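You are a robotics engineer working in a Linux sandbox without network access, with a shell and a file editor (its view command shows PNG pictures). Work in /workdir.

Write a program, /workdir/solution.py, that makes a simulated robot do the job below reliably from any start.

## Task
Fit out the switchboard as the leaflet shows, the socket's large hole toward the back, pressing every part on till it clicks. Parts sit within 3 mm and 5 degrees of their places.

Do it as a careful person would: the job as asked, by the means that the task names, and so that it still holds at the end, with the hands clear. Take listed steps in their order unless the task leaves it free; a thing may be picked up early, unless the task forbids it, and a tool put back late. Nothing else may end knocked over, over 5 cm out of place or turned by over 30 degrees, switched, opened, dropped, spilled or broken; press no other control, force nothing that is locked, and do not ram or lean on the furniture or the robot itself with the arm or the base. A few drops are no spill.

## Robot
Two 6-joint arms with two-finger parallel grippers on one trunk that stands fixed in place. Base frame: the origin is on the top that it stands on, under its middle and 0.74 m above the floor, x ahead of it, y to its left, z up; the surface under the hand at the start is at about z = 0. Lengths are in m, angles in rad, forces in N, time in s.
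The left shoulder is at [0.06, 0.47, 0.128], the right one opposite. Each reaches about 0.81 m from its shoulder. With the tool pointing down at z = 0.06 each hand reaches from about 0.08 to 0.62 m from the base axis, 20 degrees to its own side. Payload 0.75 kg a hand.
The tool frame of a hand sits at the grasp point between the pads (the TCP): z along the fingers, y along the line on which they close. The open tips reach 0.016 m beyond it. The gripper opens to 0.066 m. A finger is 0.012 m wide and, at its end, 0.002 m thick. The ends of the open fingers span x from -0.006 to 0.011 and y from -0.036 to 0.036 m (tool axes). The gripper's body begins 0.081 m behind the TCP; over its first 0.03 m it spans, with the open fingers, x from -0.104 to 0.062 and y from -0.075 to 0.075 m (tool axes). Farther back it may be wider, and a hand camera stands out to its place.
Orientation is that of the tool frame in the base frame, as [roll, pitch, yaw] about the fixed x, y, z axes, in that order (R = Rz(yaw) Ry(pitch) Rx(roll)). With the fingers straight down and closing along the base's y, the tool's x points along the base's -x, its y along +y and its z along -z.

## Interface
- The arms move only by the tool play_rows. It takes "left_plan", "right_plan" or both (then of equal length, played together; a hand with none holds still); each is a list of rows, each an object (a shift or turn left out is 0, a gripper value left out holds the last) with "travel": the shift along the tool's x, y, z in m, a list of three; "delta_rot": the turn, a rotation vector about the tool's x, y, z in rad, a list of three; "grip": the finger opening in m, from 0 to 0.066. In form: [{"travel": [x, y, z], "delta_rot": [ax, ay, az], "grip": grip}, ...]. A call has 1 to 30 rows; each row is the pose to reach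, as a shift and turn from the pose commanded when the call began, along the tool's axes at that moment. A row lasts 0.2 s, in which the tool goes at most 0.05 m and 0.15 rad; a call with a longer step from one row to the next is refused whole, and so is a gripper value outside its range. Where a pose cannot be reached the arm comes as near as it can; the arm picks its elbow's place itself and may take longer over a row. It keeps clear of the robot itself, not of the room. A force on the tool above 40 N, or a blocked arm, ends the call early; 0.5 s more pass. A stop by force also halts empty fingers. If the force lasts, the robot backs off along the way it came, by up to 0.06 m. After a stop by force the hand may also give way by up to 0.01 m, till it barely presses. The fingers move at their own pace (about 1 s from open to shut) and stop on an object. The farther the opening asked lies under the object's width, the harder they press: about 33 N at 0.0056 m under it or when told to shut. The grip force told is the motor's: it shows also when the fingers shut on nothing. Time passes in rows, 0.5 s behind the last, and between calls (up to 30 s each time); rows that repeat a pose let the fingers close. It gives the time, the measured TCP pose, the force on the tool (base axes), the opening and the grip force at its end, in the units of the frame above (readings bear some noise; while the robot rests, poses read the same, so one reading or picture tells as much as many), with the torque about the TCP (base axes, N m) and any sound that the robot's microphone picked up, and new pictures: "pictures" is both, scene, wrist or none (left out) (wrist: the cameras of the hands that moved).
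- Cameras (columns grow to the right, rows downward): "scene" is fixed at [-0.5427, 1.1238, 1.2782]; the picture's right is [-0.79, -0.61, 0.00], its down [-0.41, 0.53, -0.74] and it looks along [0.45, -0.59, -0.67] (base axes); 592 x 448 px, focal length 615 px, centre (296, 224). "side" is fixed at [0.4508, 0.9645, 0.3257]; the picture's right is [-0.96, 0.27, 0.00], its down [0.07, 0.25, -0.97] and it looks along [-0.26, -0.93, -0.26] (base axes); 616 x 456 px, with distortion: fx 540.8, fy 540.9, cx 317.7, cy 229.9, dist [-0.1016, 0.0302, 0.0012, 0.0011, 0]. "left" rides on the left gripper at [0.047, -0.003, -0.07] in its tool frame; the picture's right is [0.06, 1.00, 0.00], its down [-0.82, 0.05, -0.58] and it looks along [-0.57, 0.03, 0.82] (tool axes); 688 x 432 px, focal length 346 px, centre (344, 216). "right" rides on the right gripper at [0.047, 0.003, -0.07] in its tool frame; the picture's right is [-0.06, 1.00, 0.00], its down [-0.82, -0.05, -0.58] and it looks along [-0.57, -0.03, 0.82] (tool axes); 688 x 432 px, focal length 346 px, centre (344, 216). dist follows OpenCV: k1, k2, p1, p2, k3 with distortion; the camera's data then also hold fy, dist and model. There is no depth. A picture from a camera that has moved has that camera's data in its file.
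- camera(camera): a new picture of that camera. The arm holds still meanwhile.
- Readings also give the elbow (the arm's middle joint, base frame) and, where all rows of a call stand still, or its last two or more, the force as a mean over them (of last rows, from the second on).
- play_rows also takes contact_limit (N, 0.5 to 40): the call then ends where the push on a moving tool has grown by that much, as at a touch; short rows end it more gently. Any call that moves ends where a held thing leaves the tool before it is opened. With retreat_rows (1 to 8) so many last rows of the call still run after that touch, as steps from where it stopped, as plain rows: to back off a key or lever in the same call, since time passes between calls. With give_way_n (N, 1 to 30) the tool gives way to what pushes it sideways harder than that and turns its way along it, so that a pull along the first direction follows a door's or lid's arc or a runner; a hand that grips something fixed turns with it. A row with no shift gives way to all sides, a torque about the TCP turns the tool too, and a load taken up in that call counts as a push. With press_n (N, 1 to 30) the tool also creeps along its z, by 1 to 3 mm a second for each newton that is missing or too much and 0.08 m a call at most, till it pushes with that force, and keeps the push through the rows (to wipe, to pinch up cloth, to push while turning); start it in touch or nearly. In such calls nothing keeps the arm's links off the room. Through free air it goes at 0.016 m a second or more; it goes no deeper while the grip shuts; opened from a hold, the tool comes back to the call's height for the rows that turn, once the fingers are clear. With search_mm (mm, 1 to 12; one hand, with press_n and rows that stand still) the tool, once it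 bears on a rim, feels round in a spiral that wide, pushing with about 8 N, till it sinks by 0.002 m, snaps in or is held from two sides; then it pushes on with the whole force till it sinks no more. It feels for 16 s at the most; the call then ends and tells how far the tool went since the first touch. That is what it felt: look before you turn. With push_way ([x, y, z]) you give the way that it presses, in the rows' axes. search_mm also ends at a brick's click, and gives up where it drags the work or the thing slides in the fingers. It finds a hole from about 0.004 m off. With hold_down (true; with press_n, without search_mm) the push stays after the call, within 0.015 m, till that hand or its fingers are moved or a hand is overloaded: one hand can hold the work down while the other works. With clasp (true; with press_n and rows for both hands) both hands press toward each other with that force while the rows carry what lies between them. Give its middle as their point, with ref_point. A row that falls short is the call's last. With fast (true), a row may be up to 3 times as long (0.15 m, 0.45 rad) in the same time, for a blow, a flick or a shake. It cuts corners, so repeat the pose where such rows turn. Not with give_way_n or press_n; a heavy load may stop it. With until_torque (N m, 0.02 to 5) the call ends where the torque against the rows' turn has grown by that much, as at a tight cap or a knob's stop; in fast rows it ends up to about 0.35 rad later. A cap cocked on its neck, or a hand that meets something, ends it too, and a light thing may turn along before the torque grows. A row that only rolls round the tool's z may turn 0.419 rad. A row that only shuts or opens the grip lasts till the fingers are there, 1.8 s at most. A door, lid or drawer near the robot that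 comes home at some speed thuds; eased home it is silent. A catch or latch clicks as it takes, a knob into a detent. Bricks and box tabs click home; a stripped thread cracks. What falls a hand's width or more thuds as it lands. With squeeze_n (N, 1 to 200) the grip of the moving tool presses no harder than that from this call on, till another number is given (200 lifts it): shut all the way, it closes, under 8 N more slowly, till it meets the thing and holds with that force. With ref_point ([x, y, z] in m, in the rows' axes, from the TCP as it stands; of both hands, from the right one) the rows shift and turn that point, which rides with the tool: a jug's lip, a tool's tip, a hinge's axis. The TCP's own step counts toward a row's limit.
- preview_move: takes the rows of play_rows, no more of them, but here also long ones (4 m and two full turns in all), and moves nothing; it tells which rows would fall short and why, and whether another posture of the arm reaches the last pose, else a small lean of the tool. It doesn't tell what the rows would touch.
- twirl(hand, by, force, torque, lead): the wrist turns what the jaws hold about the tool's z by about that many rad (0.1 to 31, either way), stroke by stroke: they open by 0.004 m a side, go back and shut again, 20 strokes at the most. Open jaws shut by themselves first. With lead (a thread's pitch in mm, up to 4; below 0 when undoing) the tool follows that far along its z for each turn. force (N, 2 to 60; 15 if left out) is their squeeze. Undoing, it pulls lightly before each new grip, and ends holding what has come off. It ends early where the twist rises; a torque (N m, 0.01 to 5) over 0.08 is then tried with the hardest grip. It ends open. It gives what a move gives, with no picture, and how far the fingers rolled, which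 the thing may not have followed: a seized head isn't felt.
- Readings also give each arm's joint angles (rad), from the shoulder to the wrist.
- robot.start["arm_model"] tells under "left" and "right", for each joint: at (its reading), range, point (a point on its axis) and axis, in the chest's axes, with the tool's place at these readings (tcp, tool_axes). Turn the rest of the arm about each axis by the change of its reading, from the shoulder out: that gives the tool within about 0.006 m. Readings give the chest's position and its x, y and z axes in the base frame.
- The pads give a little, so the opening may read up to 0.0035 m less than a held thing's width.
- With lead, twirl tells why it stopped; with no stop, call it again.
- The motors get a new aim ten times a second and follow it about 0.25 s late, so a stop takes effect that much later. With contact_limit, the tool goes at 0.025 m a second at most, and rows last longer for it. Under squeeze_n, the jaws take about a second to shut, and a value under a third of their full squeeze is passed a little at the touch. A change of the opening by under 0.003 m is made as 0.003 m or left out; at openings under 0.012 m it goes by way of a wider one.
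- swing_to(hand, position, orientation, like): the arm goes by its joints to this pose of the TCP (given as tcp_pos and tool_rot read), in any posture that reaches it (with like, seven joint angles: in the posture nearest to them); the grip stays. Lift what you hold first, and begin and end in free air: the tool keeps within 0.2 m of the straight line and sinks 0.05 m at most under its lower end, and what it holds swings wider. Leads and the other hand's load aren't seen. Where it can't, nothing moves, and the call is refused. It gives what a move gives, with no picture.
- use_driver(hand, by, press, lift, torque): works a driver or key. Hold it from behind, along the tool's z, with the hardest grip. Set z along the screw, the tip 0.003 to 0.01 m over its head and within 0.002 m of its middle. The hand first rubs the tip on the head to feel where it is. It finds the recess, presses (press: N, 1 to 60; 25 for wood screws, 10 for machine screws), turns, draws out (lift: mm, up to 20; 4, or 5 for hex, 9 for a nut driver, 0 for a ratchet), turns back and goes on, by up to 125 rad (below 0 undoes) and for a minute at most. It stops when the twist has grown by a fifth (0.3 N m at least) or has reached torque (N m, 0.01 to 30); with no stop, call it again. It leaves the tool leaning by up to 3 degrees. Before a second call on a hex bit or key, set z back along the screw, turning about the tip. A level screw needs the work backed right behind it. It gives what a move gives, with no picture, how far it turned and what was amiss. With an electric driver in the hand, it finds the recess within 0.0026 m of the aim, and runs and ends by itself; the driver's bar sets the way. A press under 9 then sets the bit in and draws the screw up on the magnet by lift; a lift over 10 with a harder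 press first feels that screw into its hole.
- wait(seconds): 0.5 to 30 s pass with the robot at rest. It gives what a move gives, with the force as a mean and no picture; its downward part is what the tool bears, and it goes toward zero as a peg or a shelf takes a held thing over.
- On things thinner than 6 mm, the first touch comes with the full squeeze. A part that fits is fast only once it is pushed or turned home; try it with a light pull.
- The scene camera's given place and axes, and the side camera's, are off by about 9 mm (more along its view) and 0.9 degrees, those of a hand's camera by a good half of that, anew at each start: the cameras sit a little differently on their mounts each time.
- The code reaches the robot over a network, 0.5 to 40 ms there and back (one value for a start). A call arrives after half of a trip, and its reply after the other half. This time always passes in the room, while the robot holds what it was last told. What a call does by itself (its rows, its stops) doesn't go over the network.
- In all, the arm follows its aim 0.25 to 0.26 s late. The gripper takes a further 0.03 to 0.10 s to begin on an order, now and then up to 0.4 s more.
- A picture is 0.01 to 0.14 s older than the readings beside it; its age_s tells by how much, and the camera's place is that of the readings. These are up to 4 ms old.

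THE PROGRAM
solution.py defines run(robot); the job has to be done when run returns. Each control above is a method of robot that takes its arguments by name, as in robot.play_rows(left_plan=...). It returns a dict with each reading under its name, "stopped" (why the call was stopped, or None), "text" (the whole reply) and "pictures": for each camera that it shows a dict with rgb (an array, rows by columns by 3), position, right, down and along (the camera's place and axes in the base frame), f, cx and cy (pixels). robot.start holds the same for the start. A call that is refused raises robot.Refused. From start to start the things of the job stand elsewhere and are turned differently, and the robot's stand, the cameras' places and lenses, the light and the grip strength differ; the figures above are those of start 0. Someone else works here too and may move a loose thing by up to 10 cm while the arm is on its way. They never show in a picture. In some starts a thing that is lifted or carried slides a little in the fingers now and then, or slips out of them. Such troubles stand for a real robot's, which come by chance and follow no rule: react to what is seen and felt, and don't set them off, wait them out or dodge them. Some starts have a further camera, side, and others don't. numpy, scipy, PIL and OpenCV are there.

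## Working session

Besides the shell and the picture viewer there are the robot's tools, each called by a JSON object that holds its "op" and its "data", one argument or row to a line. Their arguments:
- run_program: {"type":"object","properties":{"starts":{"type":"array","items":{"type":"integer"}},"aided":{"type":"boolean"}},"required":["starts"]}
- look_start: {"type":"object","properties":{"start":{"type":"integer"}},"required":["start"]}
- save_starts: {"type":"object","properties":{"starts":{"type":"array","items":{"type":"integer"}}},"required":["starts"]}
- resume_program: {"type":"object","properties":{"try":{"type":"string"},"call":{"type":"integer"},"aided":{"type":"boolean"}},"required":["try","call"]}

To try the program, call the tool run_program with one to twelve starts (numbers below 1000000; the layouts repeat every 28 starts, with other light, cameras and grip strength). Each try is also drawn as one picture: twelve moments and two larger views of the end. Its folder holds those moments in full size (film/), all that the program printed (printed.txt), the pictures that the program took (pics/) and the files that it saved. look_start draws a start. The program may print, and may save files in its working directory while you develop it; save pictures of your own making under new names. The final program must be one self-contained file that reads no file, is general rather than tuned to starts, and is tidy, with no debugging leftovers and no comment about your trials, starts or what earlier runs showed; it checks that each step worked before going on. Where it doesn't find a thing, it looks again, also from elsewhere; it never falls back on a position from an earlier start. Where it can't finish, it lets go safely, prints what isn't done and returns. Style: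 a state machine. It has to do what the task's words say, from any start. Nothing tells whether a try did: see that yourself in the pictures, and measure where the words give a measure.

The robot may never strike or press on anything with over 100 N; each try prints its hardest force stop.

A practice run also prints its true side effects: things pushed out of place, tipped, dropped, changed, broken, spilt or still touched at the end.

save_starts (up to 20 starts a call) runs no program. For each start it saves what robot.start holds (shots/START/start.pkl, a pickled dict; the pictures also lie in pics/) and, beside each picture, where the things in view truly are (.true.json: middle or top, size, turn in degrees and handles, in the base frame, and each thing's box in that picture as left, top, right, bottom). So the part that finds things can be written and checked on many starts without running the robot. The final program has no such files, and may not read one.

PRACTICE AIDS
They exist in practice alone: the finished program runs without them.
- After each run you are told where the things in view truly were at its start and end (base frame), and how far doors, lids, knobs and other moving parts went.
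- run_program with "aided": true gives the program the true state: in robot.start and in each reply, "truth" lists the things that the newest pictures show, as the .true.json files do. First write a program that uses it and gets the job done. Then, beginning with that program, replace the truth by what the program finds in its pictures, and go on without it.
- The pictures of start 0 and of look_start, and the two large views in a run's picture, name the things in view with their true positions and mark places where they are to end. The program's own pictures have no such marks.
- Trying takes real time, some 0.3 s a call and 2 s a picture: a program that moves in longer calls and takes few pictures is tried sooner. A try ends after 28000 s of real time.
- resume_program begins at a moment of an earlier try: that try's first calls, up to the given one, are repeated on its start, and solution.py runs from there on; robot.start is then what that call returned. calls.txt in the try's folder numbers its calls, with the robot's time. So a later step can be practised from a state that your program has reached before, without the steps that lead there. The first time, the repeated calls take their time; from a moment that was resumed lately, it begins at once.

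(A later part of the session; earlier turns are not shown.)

```bash
cd /workdir && cat > show2.py <<'E'
import pickle, json, glob, numpy as np
for s in range(28):
    st=pickle.load(open(f'shots/{s}/start.pkl','rb'))
    allt={}
    for c in ['scene','left','right','side']:
        for x in json.load(open(f'shots/{s}/pics/000_{c}.true.json'))['things']:
            allt[(x['name'],tuple(x['centre']))]=x
    box=[x for x in allt.values() if x['name']=='switchboard box'][0]
    print('==',s,len(allt),'box',box['centre'],box['yaw'], 'leaf',[(x['centre'],x['yaw']) for x in allt.values() if 'leaflet' in x['name']])
    for x in allt.values():
        if 'board' in x['name']: continue
        if x['tilt']!=0 or abs(x['yaw']-box['yaw'])>1.5:
            print('   ',x['name'].ljust(26),x['centre'],x['yaw'],x['tilt'],x['foot_top_z'])
    other=set(x['name'] for x in allt.values())
    if s==0: base=other
    if other-base: print('   NEW',other-base)
E
python3 show2.py
```

```text
== 0 16 box [0.293, 0.007, 0.019] -90.0 leaf [([0.534, 0.043, 0.133], -89.0)]
    white switch module        [0.237, 0.373, 0.017] -96.0 84 [0.004, 0.029]
    white switch module        [0.401, -0.154, 0.013] -9.0 104 [-0.001, 0.027]
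    china fuse carrier         [0.351, 0.249, 0.014] 9.0 90 [0.006, 0.022]
    black regulator knob       [0.167, -0.383, 0.008] 27.0 0 [0.0, 0.015]
    gold cover frame           [0.373, 0.411, 0.009] -114.0 3 [0.0, 0.019]
    gold cover frame           [0.38, -0.354, 0.009] -94.0 5 [0.0, 0.018]
== 1 16 box [0.293, 0.013, 0.019] -92.0 leaf []
    red main switch            [0.219, 0.362, 0.014] 178.0 65 [-0.002, 0.03]
    grey fan regulator         [0.168, -0.305, 0.018] 132.0 0 [0.0, 0.035]
    white switch module        [0.321, 0.416, 0.015] 88.0 72 [-0.002, 0.031]
    white switch module        [0.234, 0.422, 0.013] 82.0 103 [-0.001, 0.027]
    white switch module        [0.401, -0.136, 0.011] -3.0 84 [-0.002, 0.023]
    black regulator knob       [0.204, -0.379, 0.012] 151.0 22 [-0.002, 0.026]
    gold cover frame           [0.375, -0.369, 0.008] -112.0 7 [0.0, 0.016]
   NEW {'right module board'}
== 2 16 box [0.293, 0.007, 0.019] -90.0 leaf []
    grey fan regulator         [0.248, -0.328, 0.024] 149.0 0 [0.006, 0.041]
    white switch module        [0.254, 0.397, 0.017] -27.0 84 [0.004, 0.029]
    green bell push            [0.404, -0.107, 0.011] 23.0 84 [-0.002, 0.023]
    black regulator knob       [0.088, -0.277, 0.008] 95.0 0 [0.0, 0.015]
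   NEW {'right module board'}
== 3 16 box [0.293, 0.007, 0.019] -90.0 leaf []
    grey fan regulator         [0.16, -0.279, 0.018] -25.0 0 [0.0, 0.035]
    three pin socket module    [0.205, 0.414, 0.016] 14.0 12 [-0.001, 0.033]
    white switch module        [0.288, 0.415, 0.015] 119.0 83 [-0.002, 0.031]
    black regulator knob       [0.209, -0.413, 0.008] -113.0 0 [0.0, 0.015]
    gold cover frame           [0.327, -0.381, 0.011] -93.0 0 [0.006, 0.015]
   NEW {'left module board'}
== 4 16 box [0.293, 0.007, 0.019] -90.0 leaf []
    grey fan regulator         [0.251, -0.325, 0.024] -123.0 0 [0.006, 0.041]
    white switch module        [0.24, 0.377, 0.017] -167.0 84 [0.004, 0.029]
    china fuse carrier         [0.348, 0.252, 0.014] 25.0 90 [0.006, 0.022]
    black regulator knob       [0.115, -0.36, 0.008] 172.0 0 [0.0, 0.015]
    gold cover frame           [0.363, 0.407, 0.009] 105.0 4 [0.0, 0.018]
   NEW {'right module board'}
== 5 16 box [0.293, 0.007, 0.019] -90.0 leaf []
    grey fan regulator         [0.144, -0.296, 0.018] 172.0 0 [0.0, 0.035]
    white switch module        [0.243, 0.413, 0.015] 90.0 78 [-0.002, 0.031]
    white switch module        [0.4, -0.158, 0.015] 32.0 92 [0.0, 0.029]
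    black regulator knob       [0.283, -0.395, 0.012] 9.0 19 [-0.001, 0.024]
    gold cover frame           [0.347, -0.391, 0.01] 90.0 4 [0.0, 0.021]
   NEW {'right module board'}
== 6 16 box [0.293, 0.007, 0.019] -90.0 leaf []
    red main switch            [0.278, 0.332, 0.017] 3.0 84 [0.004, 0.029]
    black fuse base            [0.22, -0.244, 0.019] 77.0 0 [0.006, 0.031]
    grey fan regulator         [0.115, -0.286, 0.018] -63.0 0 [0.0, 0.035]
    white switch module        [0.24, 0.413, 0.015] 58.0 90 [0.0, 0.03]
    black regulator knob       [0.184, -0.408, 0.008] -115.0 0 [0.0, 0.015]
    gold cover frame           [0.358, 0.389, 0.011] 97.0 0 [0.006, 0.015]
    gold cover frame           [0.381, -0.342, 0.009] -91.0 6 [0.0, 0.019]
   NEW {'left module board'}
== 7 16 box [0.293, 0.007, 0.019] -90.0 leaf []
    red main switch            [0.225, 0.398, 0.017] -64.0 84 [0.004, 0.029]
    grey fan regulator         [0.134, -0.286, 0.018] -68.0 0 [0.0, 0.035]
    white switch module        [0.279, 0.406, 0.016] 115.0 89 [0.0, 0.033]
    white switch module        [0.402, -0.142, 0.012] -1.0 80 [-0.002, 0.025]
    green bell push            [0.394, -0.226, 0.016] 12.0 101 [-0.001, 0.032]
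    black regulator knob       [0.128, -0.357, 0.008] 113.0 0 [0.0, 0.015]
    gold cover frame           [0.357, -0.36, 0.011] -150.0 0 [0.006, 0.015]
   NEW {'right module board'}
== 8 16 box [0.293, 0.007, 0.019] -90.0 leaf [([0.523, 0.068, 0.133], -94.0)]
    white switch module        [0.4, -0.188, 0.014] 0.0 74 [-0.002, 0.03]
    grey fan regulator         [0.122, -0.351, 0.018] 80.0 0 [0.0, 0.035]
    white switch module        [0.226, 0.399, 0.017] 136.0 82 [0.004, 0.03]
    white switch module        [0.375, -0.254, 0.017] 91.0 84 [0.004, 0.029]
    gold cover frame           [0.372, -0.391, 0.008] 38.0 7 [0.0, 0.016]
== 9 16 box [0.245, -0.001, 0.019] -91.0 leaf []
    grey fan regulator         [0.152, -0.313, 0.021] 174.0 11 [-0.001, 0.043]
    white switch module        [0.345, -0.158, 0.015] 24.0 94 [0.0, 0.031]
    black regulator knob       [0.156, -0.382, 0.011] 1.0 18 [0.0, 0.023]
    gold cover frame           [0.337, 0.395, 0.009] -158.0 4 [0.0, 0.019]
    gold cover frame           [0.327, -0.361, 0.011] -139.0 0 [0.006, 0.015]
   NEW {'right module board'}
== 10 16 box [0.293, 0.007, 0.019] -90.0 leaf []
    red main switch            [0.231, 0.331, 0.017] -60.0 84 [0.004, 0.029]
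    black fuse base            [0.384, -0.203, 0.019] 171.0 0 [0.006, 0.031]
    grey fan regulator         [0.191, -0.411, 0.018] -135.0 0 [0.0, 0.035]
    white switch module        [0.282, 0.391, 0.017] -86.0 84 [0.004, 0.029]
    white switch module        [0.4, -0.146, 0.015] -34.0 90 [0.0, 0.029]
    black regulator knob       [0.133, -0.302, 0.008] 34.0 0 [0.0, 0.015]
    gold cover frame           [0.338, -0.389, 0.01] -92.0 4 [0.0, 0.021]
   NEW {'right module board'}
== 11 16 box [0.293, 0.007, 0.019] -90.0 leaf []
    red main switch            [0.28, 0.371, 0.017] -15.0 84 [0.004, 0.029]
    black fuse base            [0.387, -0.204, 0.019] -3.0 0 [0.006, 0.031]
    grey fan regulator         [0.134, -0.347, 0.018] 29.0 0 [0.0, 0.035]
    white switch module        [0.213, 0.378, 0.016] -154.0 88 [0.0, 0.033]
    black regulator knob       [0.111, -0.283, 0.008] 180.0 0 [0.0, 0.015]
    gold cover frame           [0.39, 0.388, 0.008] 98.0 6 [0.0, 0.017]
    gold cover frame           [0.376, -0.346, 0.009] 88.0 6 [0.0, 0.019]
   NEW {'left module board'}
== 12 16 box [0.293, -0.093, 0.019] -90.0 leaf []
    black fuse base            [0.286, -0.339, 0.019] -171.0 0 [0.006, 0.031]
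    white switch module        [0.208, -0.346, 0.015] -148.0 87 [-0.001, 0.031]
    grey fan regulator         [0.198, -0.424, 0.021] -32.0 8 [-0.001, 0.042]
    black regulator knob       [0.298, -0.497, 0.011] 4.0 17 [0.0, 0.023]
   NEW {'right module board'}
== 13 16 box [0.292, -0.044, 0.019] -90.0 leaf []
    red main switch            [0.309, 0.365, 0.015] 125.0 84 [-0.001, 0.031]
    grey fan regulator         [0.272, -0.437, 0.024] -144.0 0 [0.006, 0.041]
    white switch module        [0.219, 0.298, 0.017] -136.0 84 [0.004, 0.029]
    black regulator knob       [0.137, -0.331, 0.008] 169.0 0 [0.0, 0.015]
    gold cover frame           [0.372, -0.398, 0.01] 84.0 6 [0.0, 0.019]
   NEW {'right module board'}
== 14 16 box [0.293, 0.007, 0.019] -90.0 leaf []
    black fuse base            [0.359, -0.288, 0.019] 1.0 0 [0.006, 0.031]
    grey fan regulator         [0.221, -0.343, 0.024] -134.0 0 [0.006, 0.041]
    white switch module        [0.24, 0.408, 0.016] 71.0 80 [-0.002, 0.034]
    white switch module        [0.397, -0.145, 0.015] -22.0 81 [-0.002, 0.033]
    black regulator knob       [0.187, -0.41, 0.008] 157.0 0 [0.0, 0.015]
    gold cover frame           [0.357, -0.402, 0.009] -28.0 4 [0.0, 0.019]
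   NEW {'right module board'}
== 15 16 box [0.243, 0.007, 0.019] -90.0 leaf [([0.492, 0.073, 0.133], -92.0)]
    red main switch            [0.175, 0.334, 0.017] 19.0 84 [0.004, 0.029]
    grey fan regulator         [0.174, -0.384, 0.024] 73.0 0 [0.006, 0.041]
    white switch module        [0.222, 0.417, 0.013] 71.0 105 [-0.001, 0.028]
    green bell push            [0.279, -0.307, 0.017] -24.0 84 [0.004, 0.029]
    black regulator knob       [0.113, -0.271, 0.008] 157.0 0 [0.0, 0.015]
    gold cover frame           [0.314, 0.414, 0.009] 98.0 4 [0.0, 0.018]
    gold cover frame           [0.309, -0.402, 0.008] 7.0 6 [0.0, 0.016]
== 16 16 box [0.293, 0.007, 0.019] -90.0 leaf []
    red main switch            [0.273, 0.327, 0.017] 101.0 84 [0.004, 0.029]
    grey fan regulator         [0.25, -0.416, 0.018] -15.0 0 [0.0, 0.035]
    white switch module        [0.233, 0.391, 0.017] -100.0 84 [0.004, 0.029]
    white switch module        [0.4, -0.173, 0.015] -29.0 83 [-0.002, 0.032]
    green bell push            [0.402, -0.232, 0.015] -26.0 81 [-0.002, 0.031]
    black regulator knob       [0.171, -0.403, 0.008] -81.0 0 [0.0, 0.015]
    gold cover frame           [0.399, -0.34, 0.01] 0.0 4 [0.0, 0.02]
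   NEW {'right module board'}
== 17 16 box [0.297, 0.016, 0.019] -90.0 leaf []
    red main switch            [0.231, 0.346, 0.017] -39.0 84 [0.004, 0.029]
    grey fan regulator         [0.106, -0.266, 0.018] 91.0 0 [0.0, 0.035]
    three pin socket module    [0.289, 0.352, 0.019] -96.0 0 [0.006, 0.031]
    white switch module        [0.284, 0.409, 0.017] -93.0 84 [0.004, 0.029]
    black regulator knob       [0.126, -0.352, 0.008] -162.0 0 [0.0, 0.015]
   NEW {'left module board'}
== 18 16 box [0.293, 0.007, 0.019] -90.0 leaf []
    grey fan regulator         [0.185, -0.374, 0.018] 45.0 0 [0.0, 0.035]
    white switch module        [0.404, -0.145, 0.014] -13.0 81 [-0.002, 0.03]
    china fuse carrier         [0.203, 0.393, 0.008] 177.0 90 [0.0, 0.016]
    black regulator knob       [0.13, -0.268, 0.008] 138.0 0 [0.0, 0.015]
    gold cover frame           [0.379, 0.389, 0.01] 16.0 4 [0.0, 0.019]
   NEW {'left module board'}
== 19 16 box [0.293, 0.007, 0.019] -90.0 leaf []
    red main switch            [0.313, 0.417, 0.014] 123.0 84 [-0.002, 0.031]
    grey fan regulator         [0.262, -0.346, 0.024] 78.0 0 [0.006, 0.041]
    white switch module        [0.236, 0.393, 0.017] 1.0 84 [0.004, 0.029]
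    white switch module        [0.395, -0.175, 0.014] 0.0 108 [-0.001, 0.029]
    black regulator knob       [0.153, -0.312, 0.008] -134.0 0 [0.0, 0.015]
    gold cover frame           [0.39, -0.339, 0.01] -80.0 6 [0.0, 0.019]
   NEW {'right module board'}
== 20 16 box [0.293, -0.043, 0.019] -90.0 leaf [([0.539, -0.149, 0.133], -100.0)]
    black regulator knob       [0.166, -0.359, 0.008] -123.0 0 [0.0, 0.015]
    gold cover frame           [0.372, 0.333, 0.01] 62.0 4 [0.0, 0.021]
    gold cover frame           [0.333, -0.421, 0.011] 80.0 0 [0.006, 0.015]
== 21 16 box [0.293, 0.007, 0.019] -90.0 leaf []
    red main switch            [0.23, 0.333, 0.017] 128.0 84 [0.004, 0.029]
    grey fan regulator         [0.181, -0.405, 0.018] -97.0 0 [0.0, 0.035]
    white switch module        [0.203, 0.399, 0.013] -160.0 105 [-0.001, 0.028]
    white switch module        [0.395, -0.188, 0.015] -23.0 95 [0.0, 0.031]
    china fuse carrier         [0.302, 0.417, 0.011] 64.0 90 [0.0, 0.022]
    black regulator knob       [0.298, -0.395, 0.012] -109.0 20 [-0.001, 0.025]
    gold cover frame           [0.393, -0.312, 0.01] -179.0 4 [0.0, 0.02]
   NEW {'right module board'}
== 22 16 box [0.293, -0.043, 0.019] -90.0 leaf [([0.572, 0.029, 0.133], -85.0)]
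    grey fan regulator         [0.226, -0.381, 0.024] -66.0 0 [0.006, 0.041]
    white switch module        [0.226, 0.359, 0.015] 107.0 58 [-0.002, 0.032]
    white switch module        [0.405, -0.169, 0.012] -7.0 80 [-0.002, 0.025]
    black regulator knob       [0.241, -0.446, 0.011] -109.0 18 [-0.001, 0.024]
    gold cover frame           [0.372, -0.429, 0.009] 179.0 5 [0.0, 0.018]
== 23 16 box [0.293, 0.007, 0.019] -90.0 leaf []
    red main switch            [0.199, 0.365, 0.011] 180.0 84 [-0.002, 0.023]
    black fuse base            [0.319, -0.416, 0.011] -92.0 84 [-0.002, 0.023]
    grey fan regulator         [0.179, -0.272, 0.018] 111.0 0 [0.0, 0.035]
    white switch module        [0.251, 0.328, 0.017] -129.0 84 [0.004, 0.029]
    white switch module        [0.402, -0.148, 0.012] 2.0 79 [-0.002, 0.025]
    black regulator knob       [0.163, -0.378, 0.008] 127.0 0 [0.0, 0.015]
    gold cover frame           [0.39, 0.358, 0.01] 20.0 4 [0.0, 0.021]
   NEW {'left module board'}
== 24 16 box [0.293, 0.007, 0.019] -90.0 leaf []
    grey fan regulator         [0.201, -0.293, 0.021] -106.0 9 [-0.001, 0.043]
    white switch module        [0.386, -0.149, 0.017] 108.0 84 [0.004, 0.029]
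    black regulator knob       [0.164, -0.39, 0.008] 171.0 0 [0.0, 0.015]
    gold cover frame           [0.382, 0.4, 0.008] 156.0 7 [0.0, 0.016]
    gold cover frame           [0.37, -0.347, 0.011] 0.0 0 [0.006, 0.015]
   NEW {'right module board'}
== 25 16 box [0.293, 0.007, 0.019] -90.0 leaf []
    white switch module        [0.367, -0.277, 0.017] -111.0 84 [0.004, 0.029]
    grey fan regulator         [0.108, -0.263, 0.018] -46.0 0 [0.0, 0.035]
    white switch module        [0.231, 0.413, 0.015] 57.0 86 [-0.001, 0.031]
    white switch module        [0.395, -0.152, 0.015] 8.0 57 [-0.002, 0.032]
    black regulator knob       [0.18, -0.337, 0.008] -121.0 0 [0.0, 0.015]
    gold cover frame           [0.378, 0.387, 0.01] -132.0 4 [0.0, 0.02]
    gold cover frame           [0.331, -0.394, 0.01] -81.0 4 [0.0, 0.02]
   NEW {'left module board'}
== 26 16 box [0.293, 0.007, 0.019] -90.0 leaf []
    red main switch            [0.244, 0.332, 0.017] 57.0 84 [0.004, 0.029]
    grey fan regulator         [0.136, -0.267, 0.018] -145.0 0 [0.0, 0.035]
    white switch module        [0.206, 0.414, 0.011] -30.0 84 [-0.002, 0.023]
    white switch module        [0.384, -0.146, 0.017] 149.0 84 [0.004, 0.029]
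    china fuse carrier         [0.293, 0.416, 0.011] 90.0 83 [-0.001, 0.023]
    black regulator knob       [0.292, -0.421, 0.008] -32.0 0 [0.0, 0.015]
    gold cover frame           [0.4, -0.365, 0.01] -54.0 4 [0.0, 0.019]
   NEW {'left module board'}
== 27 16 box [0.293, 0.007, 0.019] -90.0 leaf []
    black fuse base            [0.38, -0.247, 0.019] -10.0 0 [0.006, 0.031]
    grey fan regulator         [0.154, -0.308, 0.018] -37.0 0 [0.0, 0.035]
    white switch module        [0.241, 0.417, 0.014] 90.0 81 [-0.002, 0.03]
    black regulator knob       [0.168, -0.392, 0.008] 109.0 0 [0.0, 0.015]
    gold cover frame           [0.371, -0.345, 0.011] 1.0 0 [0.006, 0.015]
   NEW {'right module board'}
```

```bash
cd /workdir && python3 -c "
import cv2,numpy as np
for c in ['left','right','side','scene']:
    im=cv2.imread(f'shots/0/pics/000_{c}.png')
    cv2.imwrite(f'/tmp/s0_{c}.png',cv2.resize(im,None,fx=2,fy=2,interpolation=cv2.INTER_CUBIC))
"
```

```text
(no output)
```

View /tmp/s0_left.png

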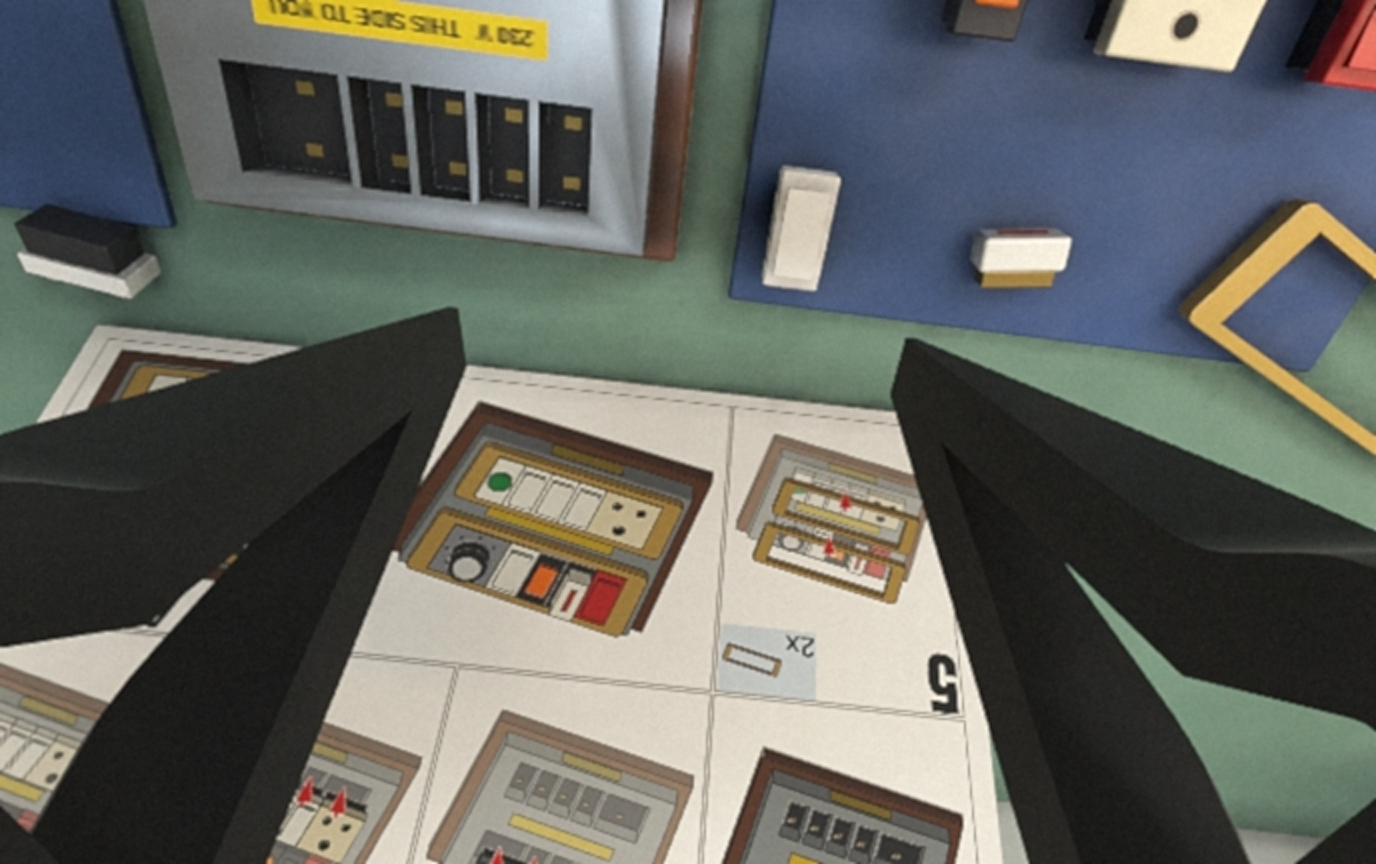

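View /tmp/s0_side.png

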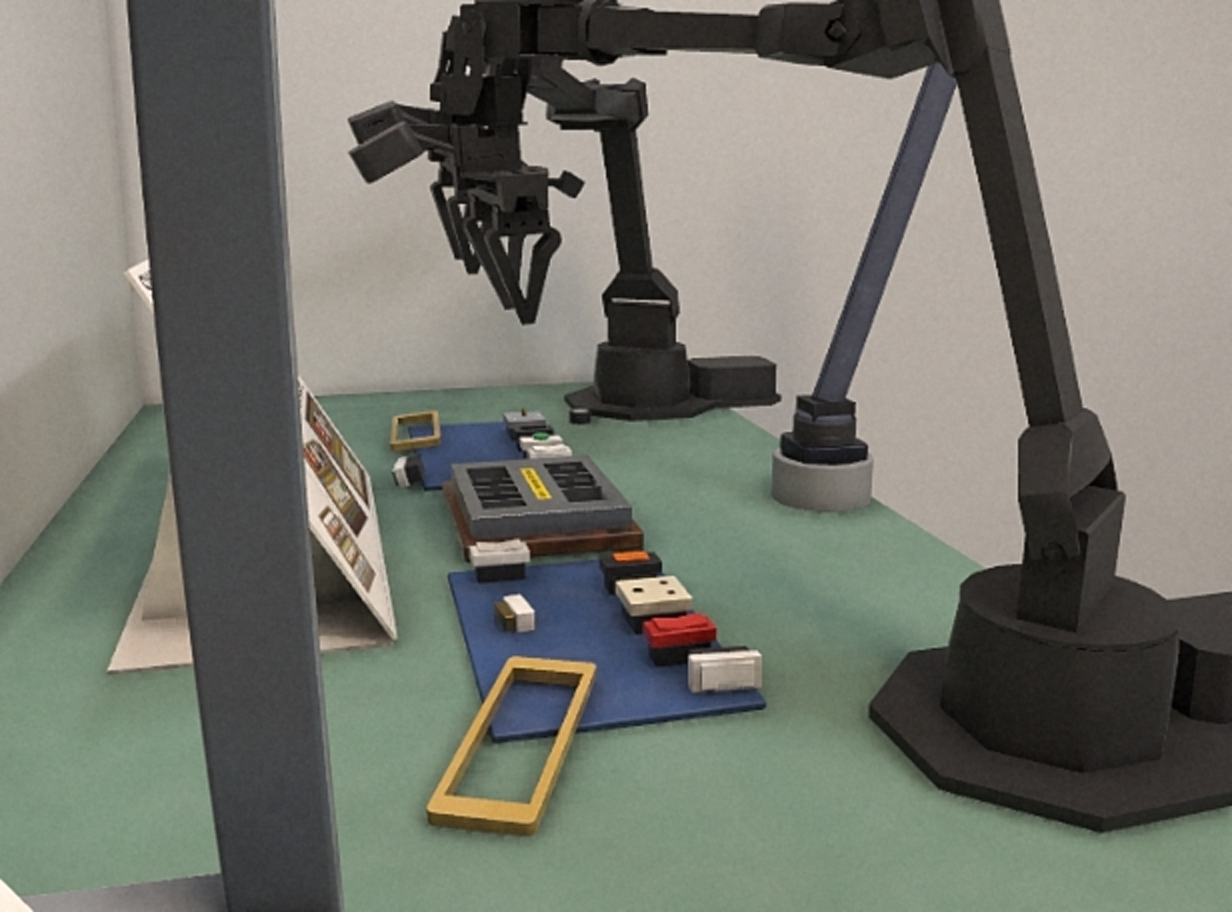

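{"op": "look_start", "data": {
  "start": 20
}}

```text
t: 0.0
left_tcp_pos: [0.3412, 0.0897, 0.2211]
left_tool_rot: [3.129, -0.009, 3.138]
left_wrist_force: [0.2, -0.4, -0.6]
left_moment: [0.01, 0.0, 0.02]
left_opening: 0.066
left_gripper_force: 0.0
left_joint angles: [0.934, 0.433, 0.0, 0.988, 0.0, 1.738, 0.93]
left_elbow: [0.167, 0.3261, 0.3759]
right_tcp_pos: [0.3681, -0.1954, 0.222]
right_tool_rot: [-3.133, -0.012, -3.138]
right_wrist_force: [-0.1, -0.3, -0.3]
right_moment: [0.01, 0.02, -0.01]
right_opening: 0.066
right_gripper_force: 0.1
right_joint angles: [0.728, 0.192, 0.0, 1.344, 0.002, 1.621, 0.723]
right_elbow: [0.1468, -0.393, 0.4112]
chest position: [-0.0001, -0.0001, 0.128]
chest axes: [[1.0, 0.0004, 0.0], [-0.0004, 1.0, 0.0], [0.0, 0.0, 1.0]]
head pan, tilt: [-0.072, 1.065]
pictures: runs/003_start20/pics/000_scene.png, runs/003_start20/pics/000_right.png, runs/003_start20/pics/000_left.png, runs/003_start20/pics/000_side.png
```

View /workdir/runs/003_start20/pics/000_scene.png

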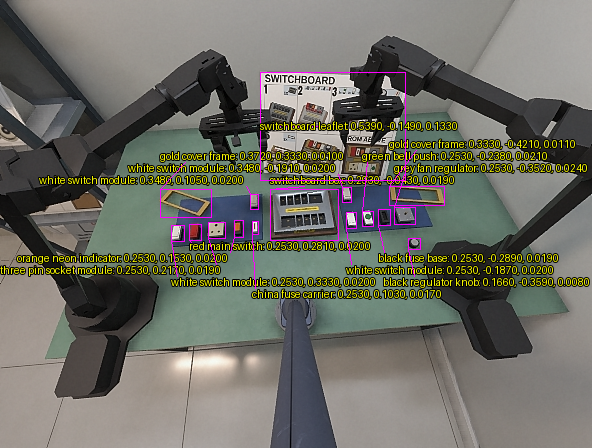

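```bash
cd /workdir && python3 -c "
import cv2,numpy as np
for c in ['scene','left','right']:
  for k in range(2):
    ims=[]
    for s in range(k*12,k*12+12):
        im=cv2.imread(f'shots/{s}/pics/000_{c}.png')
        im=cv2.resize(im,(592,448) if c=='scene' else (592,372))
        cv2.putText(im,str(s),(5,25),0,0.8,(0,0,255),2)
        ims.append(im)
    cv2.imwrite(f'/tmp/m_{c}{k}.png',np.vstack([np.hstack(ims[i*3:i*3+3]) for i in range(4)]))
"
```

```text
(no output)
```

View /tmp/m_scene0.png

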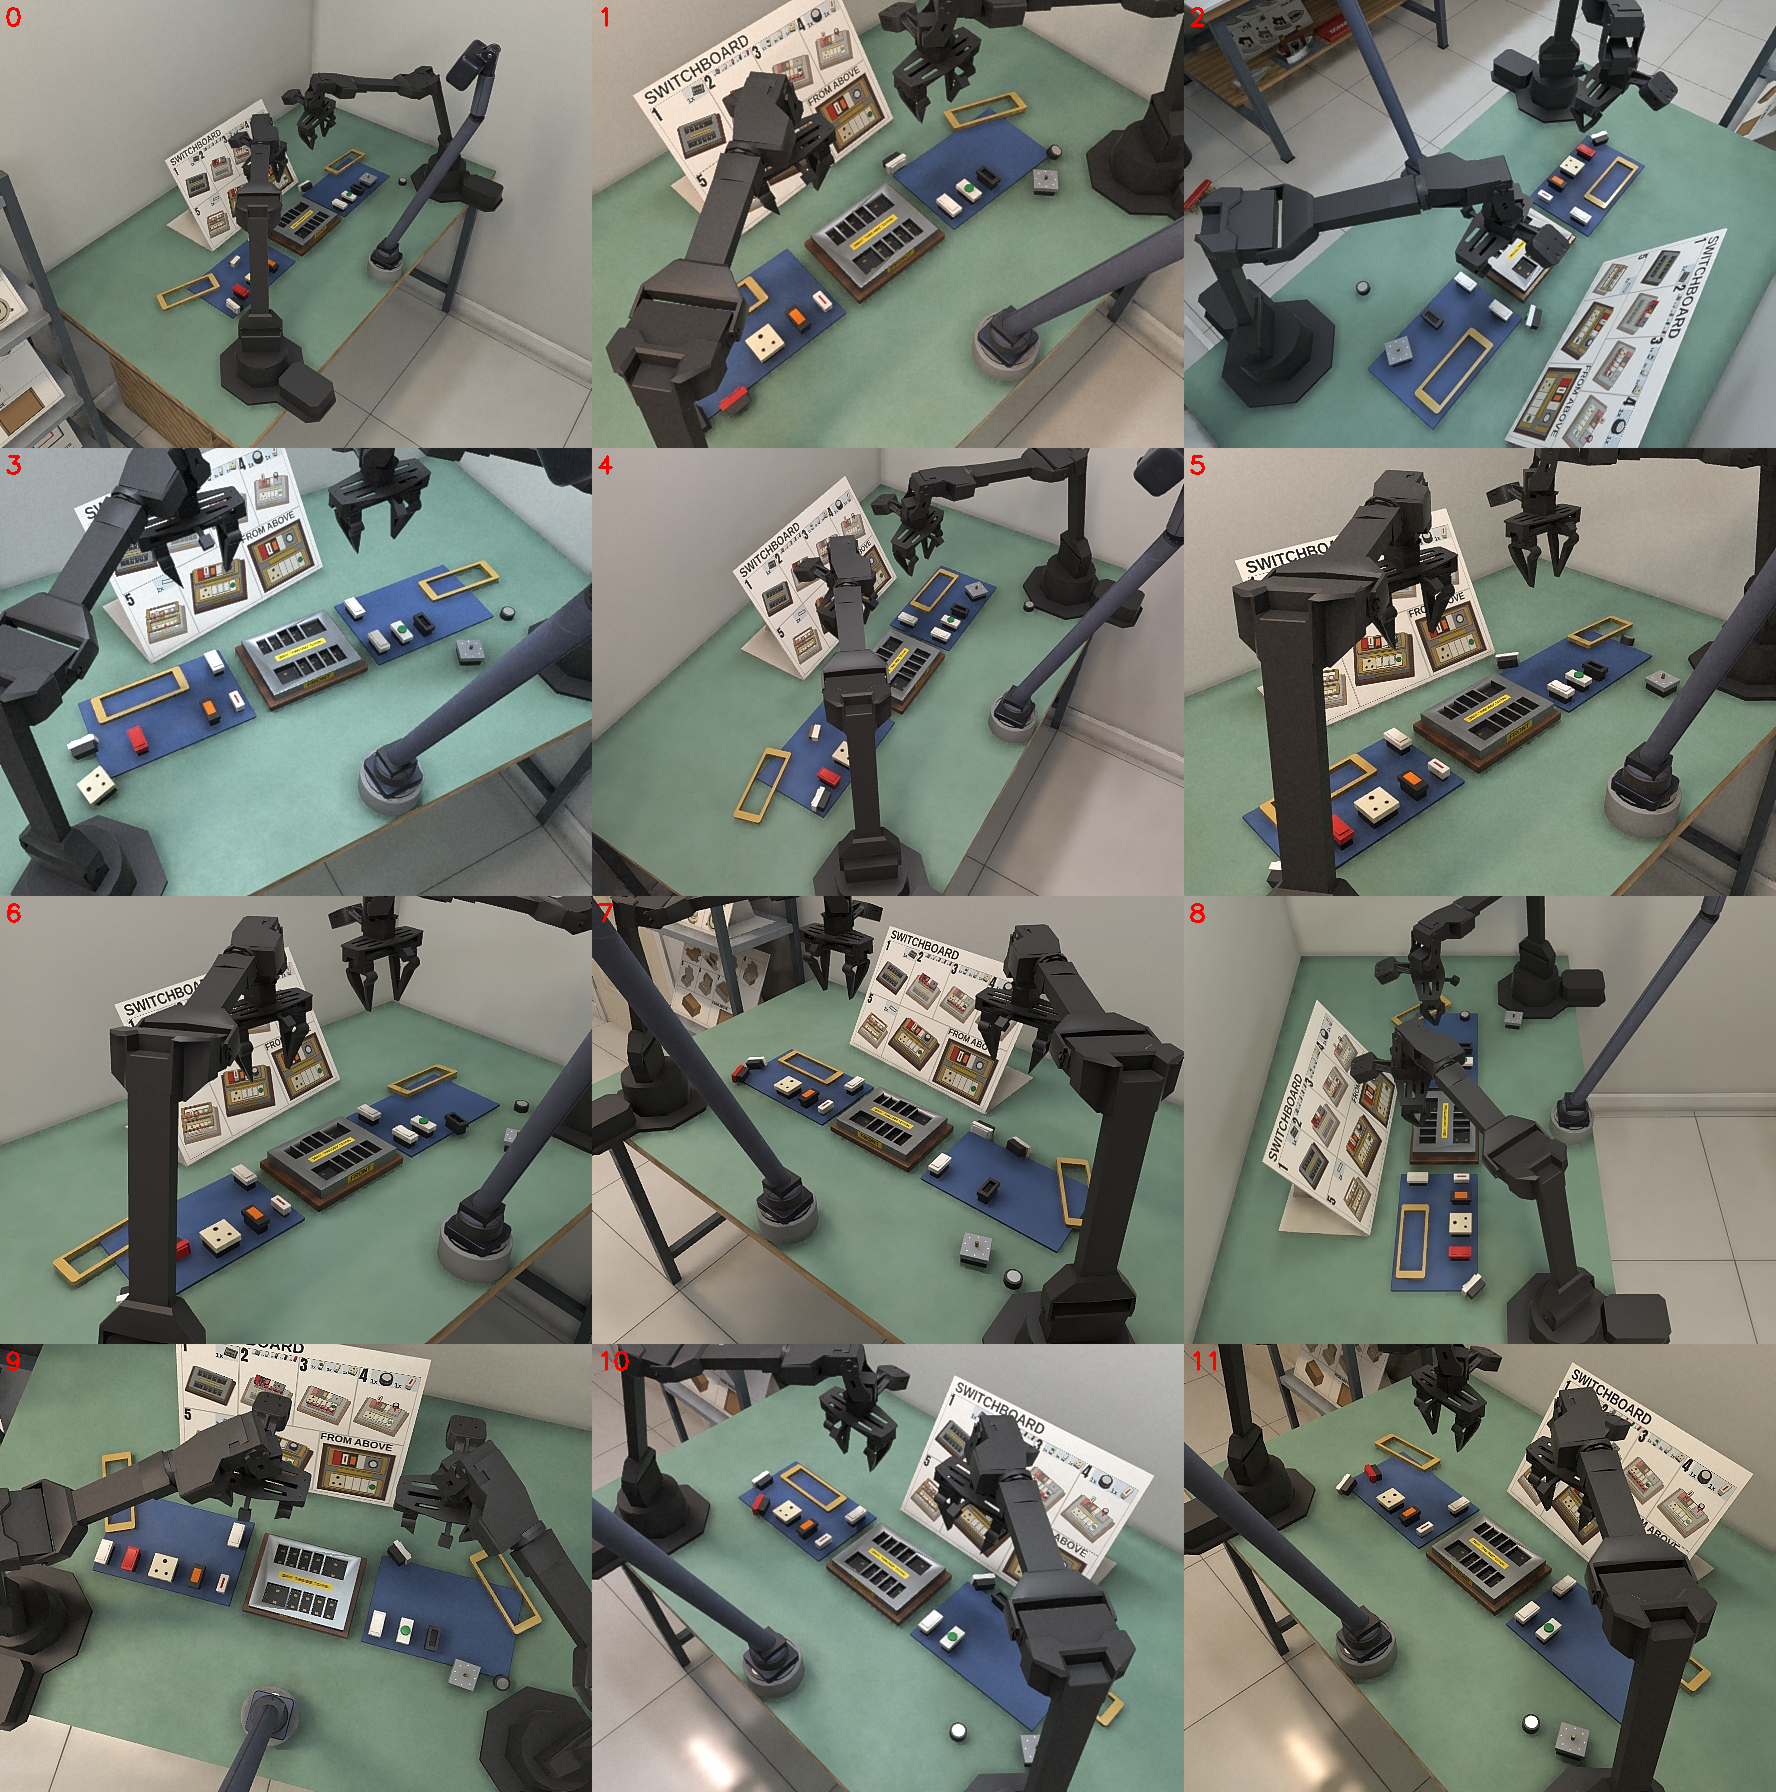

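```bash
mkdir -p /workdir/dev && cd /workdir && cat > dev/base.py <<'E'
import numpy as np, pickle, time, os, cv2
from scipy.spatial.transform import Rotation as Rot
def rv(v): return Rot.from_rotvec(v).as_matrix()
def Rz(a): return rv([0,0,a])
DOWN=np.diag([-1.,1,-1])
def tool(yaw=0,pitch=0):
    # yaw about base z (0: camera looks along +x); pitch>0 leans the camera's view toward straight down
    return Rz(np.radians(yaw))@DOWN@rv([0,np.radians(pitch),0])
class Dev:
    def __init__(s,robot):
        s.r=robot; s.last=robot.start; s.log=[('start',{},s.strip(robot.start))]
        s.cmd={h:s.meas(h) for h in('left','right')}
    def strip(s,r): return dict(r)
    def meas(s,h):
        return np.array(s.last[h+'_tcp_pos'],float),Rot.from_euler('xyz',s.last[h+'_tool_rot']).as_matrix()
    def call(s,name,**k):
        t=time.time()
        r=getattr(s.r,name)(**k)
        s.last={**s.last,**r}
        rec=s.strip(r); rec['cmd']={h:(c[0].copy(),c[1].copy()) for h,c in s.cmd.items()}; rec['wall']=time.time()-t
        s.log.append((name,k,rec))
        return r
    def rows(s,h,p,R,grip=None,step=0.04,astep=0.12,hold=0):
        p0,R0=s.cmd[h]
        d=R0.T@(np.array(p)-p0); w=Rot.from_matrix(R0.T@R).as_rotvec()
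        n=max(1,int(np.ceil(max(np.linalg.norm(d)/step,np.linalg.norm(w)/astep))))
        n=min(n,30-hold)
        rows=[{'travel':(d*i/n).tolist(),'delta_rot':(w*i/n).tolist()} for i in range(1,n+1)]
        rows+= [dict(rows[-1]) for _ in range(hold)]
        if grip is not None:
            for x in rows: x['grip']=grip
        return rows
    def go(s,h,p,R=None,grip=None,pic=False,step=0.04,hold=0,tag='',**k):
        if R is None: R=s.cmd[h][1]
        rows=s.rows(h,p,R,grip,step,hold=hold)
        s.cmd[h]=(np.array(p,float),R)
        if pic: k['pictures']='wrist'
        r=s.call('play_rows',**{h+'_plan':rows},**k)
        pm,Rm=s.meas(h)
        print(len(s.log)-1,tag,h,'t',r['t'],'cmd',np.round(np.array(p)*1e3,1),'err',np.round((pm-p)*1e3,1),np.round(np.degrees(Rot.from_matrix(Rm@R.T).as_rotvec()),1),'F',r[h+'_wrist_force'],'op',r[h+'_opening'],r[h+'_gripper_force'],r['stopped'],r.get('sound'),'w%.1f'%s.log[-1][2]['wall'])
        return r
    def save(s,name='log.pkl'):
        pickle.dump(s.log,open(name,'wb'))
E
cat > dev/e1.py <<'E'
def run(robot):
    d=Dev(robot)
    try:
        print(os.getcwd(), [k for k in robot.start])
        d.go('left',[0.28,0.30,0.2],tool(0))
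        # leaflet
        for y in(-0.06,-0.15,-0.24):
            r=d.go('right',[0.33,y,0.27],tool(-10,-15),pic=True,hold=2)
        print(r['text']); print(list(r))
        for y in(-0.22,-0.15,-0.06):
            d.go('right',[0.34,y,0.19],tool(-10,-15),pic=True,hold=2)
        # box
        d.go('right',[0.29,-0.043,0.13],tool(0,25),pic=True,hold=2)
        d.go('right',[0.29,-0.043,0.10],tool(0,0),pic=True,hold=2)
        d.go('right',[0.29,-0.043,0.13],tool(90,0),pic=True,hold=2)
        d.go('right',[0.33,-0.043,0.08],tool(90,0),pic=True,hold=2)
        d.go('right',[0.255,-0.043,0.08],tool(90,0),pic=True,hold=2)
        for y in (-0.2,-0.29,-0.36):
            d.go('right',[0.25,y,0.08],tool(90,0),pic=True,hold=2)
        d.go('right',[0.33,-0.42,0.08],tool(90,0),pic=True,hold=2)
        d.go('right',[0.30,-0.3,0.25],tool(90,25),pic=True,hold=2)
        d.go('right',[0.25,-0.3,0.25],tool(0,25),pic=True,hold=2)
        d.go('left',[0.25,0.25,0.25],tool(0,25),pic=True,hold=2)
        for y in (0.3,0.22,0.13):
            d.go('left',[0.25,y,0.08],tool(-90,0),pic=True,hold=2)
        d.go('left',[0.25,0.13,0.12],tool(-90,0),grip=0.0,pic=True,hold=6)
        d.go('left',[0.25,0.13,0.12],tool(-90,0),grip=0.045,pic=True,hold=6)
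        # small steps
        p=np.array([0.25,0.13,0.12])
        for ax in range(3):
            for st in [1,1,1,1,1,-1,-1,-1,-1,-1,-1,-1]:
                p=p.copy(); p[ax]+=st*0.002
                d.go('left',p)
    finally:
        d.save()
E
cat dev/base.py dev/e1.py > solution.py
```

```text
(no output)
```

{"op": "run_program", "data": {
  "starts": [20],
  "aided": true
}}

```text
start 20: the program ran to its end; ended at 71 s after 60 calls; force stops 0; side effects: none; picture: runs/004_start20/film.png
truly, at the start (base frame, m): switchboard box middle [0.293, -0.043, 0.019], turned -90.0 degrees; red main switch middle [0.253, 0.281, 0.02], turned -90.0 degrees; black fuse base middle [0.253, -0.289, 0.019], turned -90.0 degrees; orange neon indicator middle [0.253, 0.153, 0.02], turned -90.0 degrees; white switch module middle [0.253, -0.187, 0.02], turned -90.0 degrees; grey fan regulator middle [0.253, -0.352, 0.024], turned -90.0 degrees; three pin socket module middle [0.253, 0.217, 0.019], turned -90.0 degrees; white switch module middle [0.253, 0.333, 0.02], turned -90.0 degrees; white switch module middle [0.348, 0.105, 0.02], turned -90.0 degrees; white switch module middle [0.348, -0.191, 0.02], turned -90.0 degrees; green bell push middle [0.253, -0.238, 0.021], turned -90.0 degrees; china fuse carrier middle [0.253, 0.103, 0.017], turned -90.0 degrees; black regulator knob middle [0.166, -0.359, 0.008], turned -123.0 degrees; gold cover frame middle [0.372, 0.333, 0.01], turned 62.0 degrees; gold cover frame middle [0.333, -0.421, 0.011], turned 80.0 degrees; switchboard leaflet middle [0.539, -0.149, 0.133], turned -100.0 degrees
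truly, at the end (base frame, m): switchboard box middle [0.293, -0.043, 0.019], turned -90.0 degrees; red main switch middle [0.253, 0.281, 0.02], turned -90.0 degrees; black fuse base middle [0.253, -0.289, 0.019], turned -90.0 degrees; orange neon indicator middle [0.253, 0.153, 0.02], turned -90.0 degrees; white switch module middle [0.253, -0.187, 0.02], turned -90.0 degrees; grey fan regulator middle [0.253, -0.352, 0.024], turned -90.0 degrees; three pin socket module middle [0.253, 0.217, 0.019], turned -90.0 degrees; white switch module middle [0.253, 0.333, 0.02], turned -90.0 degrees; white switch module middle [0.348, 0.105, 0.02], turned -90.0 degrees; white switch module middle [0.348, -0.191, 0.02], turned -90.0 degrees; green bell push middle [0.253, -0.238, 0.021], turned -90.0 degrees; china fuse carrier middle [0.253, 0.103, 0.017], turned -90.0 degrees; black regulator knob middle [0.166, -0.359, 0.008], turned -123.0 degrees; gold cover frame middle [0.372, 0.333, 0.01], turned 62.0 degrees; gold cover frame middle [0.333, -0.421, 0.011], turned 80.0 degrees; left module board middle [0.303, 0.217, 0.003], turned -90.0 degrees
 0.5  0.1 -0.2] F [3.3, -6.0, 1.1] op 0.045 0.1 None None w0.7
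41  left t 57.9 cmd [246. 140. 120.] err [ 0.  -1.3 -2.6] [ 0.5  0.  -0.1] F [3.7, -5.5, 0.2] op 0.045 0.0 None None w0.5
42  left t 58.6 cmd [246. 138. 120.] err [ 0.   0.8 -2.6] [ 0.5  0.  -0.1] F [1.6, -2.1, -0.6] op 0.045 0.2 None None w0.6
43  left t 59.3 cmd [246. 136. 120.] err [-0.7  2.3 -2.4] [ 0.5  0.1 -0.2] F [-0.9, 1.7, -0.4] op 0.045 0.1 None None w0.6
44  left t 60.0 cmd [246. 134. 120.] err [-0.6  2.8 -1.6] [ 0.4 -0.  -0.2] F [-1.1, 4.1, -0.8] op 0.045 0.1 None None w0.5
45  left t 60.7 cmd [246. 132. 120.] err [-0.4  2.5  0.6] [-0.  -0.2 -0.2] F [-2.0, 4.3, -0.6] op 0.045 0.0 None None w0.6
46  left t 61.5 cmd [246. 130. 120.] err [0.1 2.4 0.9] [-0.2 -0.3 -0.2] F [-2.2, 5.2, -1.5] op 0.045 0.0 None None w0.4
47  left t 62.2 cmd [246. 128. 120.] err [-0.6  2.2  1.5] [-0.2 -0.3 -0.2] F [-2.2, 5.2, -1.3] op 0.045 0.0 None None w0.6
48  left t 62.9 cmd [246. 126. 120.] err [0.  2.  1.8] [-0.2 -0.3 -0.2] F [-2.8, 4.8, -1.4] op 0.045 0.1 None None w0.8
49  left t 63.6 cmd [246. 126. 122.] err [0.2 1.6 1.1] [-0.2 -0.3 -0.2] F [-2.9, 4.5, -0.7] op 0.045 0.1 None None w0.5
50  left t 64.3 cmd [246. 126. 124.] err [ 0.   1.9 -0.5] [-0.1 -0.2 -0.2] F [-2.1, 4.0, -1.4] op 0.045 0.0 None None w0.5
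51  left t 65.0 cmd [246. 126. 126.] err [-0.2  1.9 -1.3] [ 0.1 -0.2 -0.2] F [-1.9, 2.8, -2.9] op 0.045 0.0 None None w0.5
52  left t 65.7 cmd [246. 126. 128.] err [-0.6  1.7 -1.7] [ 0.2 -0.1 -0.1] F [-1.8, 3.3, -2.7] op 0.045 0.0 None None w0.5
53  left t 66.5 cmd [246. 126. 130.] err [-0.2  1.4 -2.6] [ 0.2 -0.1 -0.1] F [-1.6, 3.0, -2.7] op 0.045 0.1 None None w0.4
54  left t 67.2 cmd [246. 126. 128.] err [-0.2  1.3 -0.5] [ 0.2 -0.1 -0.1] F [0.3, -0.9, -0.2] op 0.045 0.1 None None w0.5
55  left t 67.9 cmd [246. 126. 126.] err [0.2 0.6 1.7] [-0.  -0.2 -0.1] F [0.3, -1.1, 0.8] op 0.045 0.0 None None w0.6
56  left t 68.6 cmd [246. 126. 124.] err [0.6 0.1 3.5] [-0.2 -0.3 -0.1] F [1.3, -1.4, 2.4] op 0.045 0.0 None None w0.8
57  left t 69.3 cmd [246. 126. 122.] err [ 1.  -0.8  5.2] [-0.5 -0.5 -0.1] F [0.8, -1.1, 3.4] op 0.045 0.0 None None w0.7
58  left t 70.0 cmd [246. 126. 120.] err [ 0.7 -0.4  5.2] [-0.4 -0.4 -0.1] F [1.1, -1.4, 3.9] op 0.045 0.0 None None w0.6
59  left t 70.7 cmd [246. 126. 118.] err [ 1.  -0.9  5.1] [-0.4 -0.5 -0.1] F [1.1, -0.1, 2.7] op 0.045 0.0 None None w0.6
60  left t 71.4 cmd [246. 126. 116.] err [ 1.  -0.7  5.4] [-0.5 -0.5 -0.1] F [0.5, 0.5, 2.6] op 0.045 0.2 None None w0.6
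```

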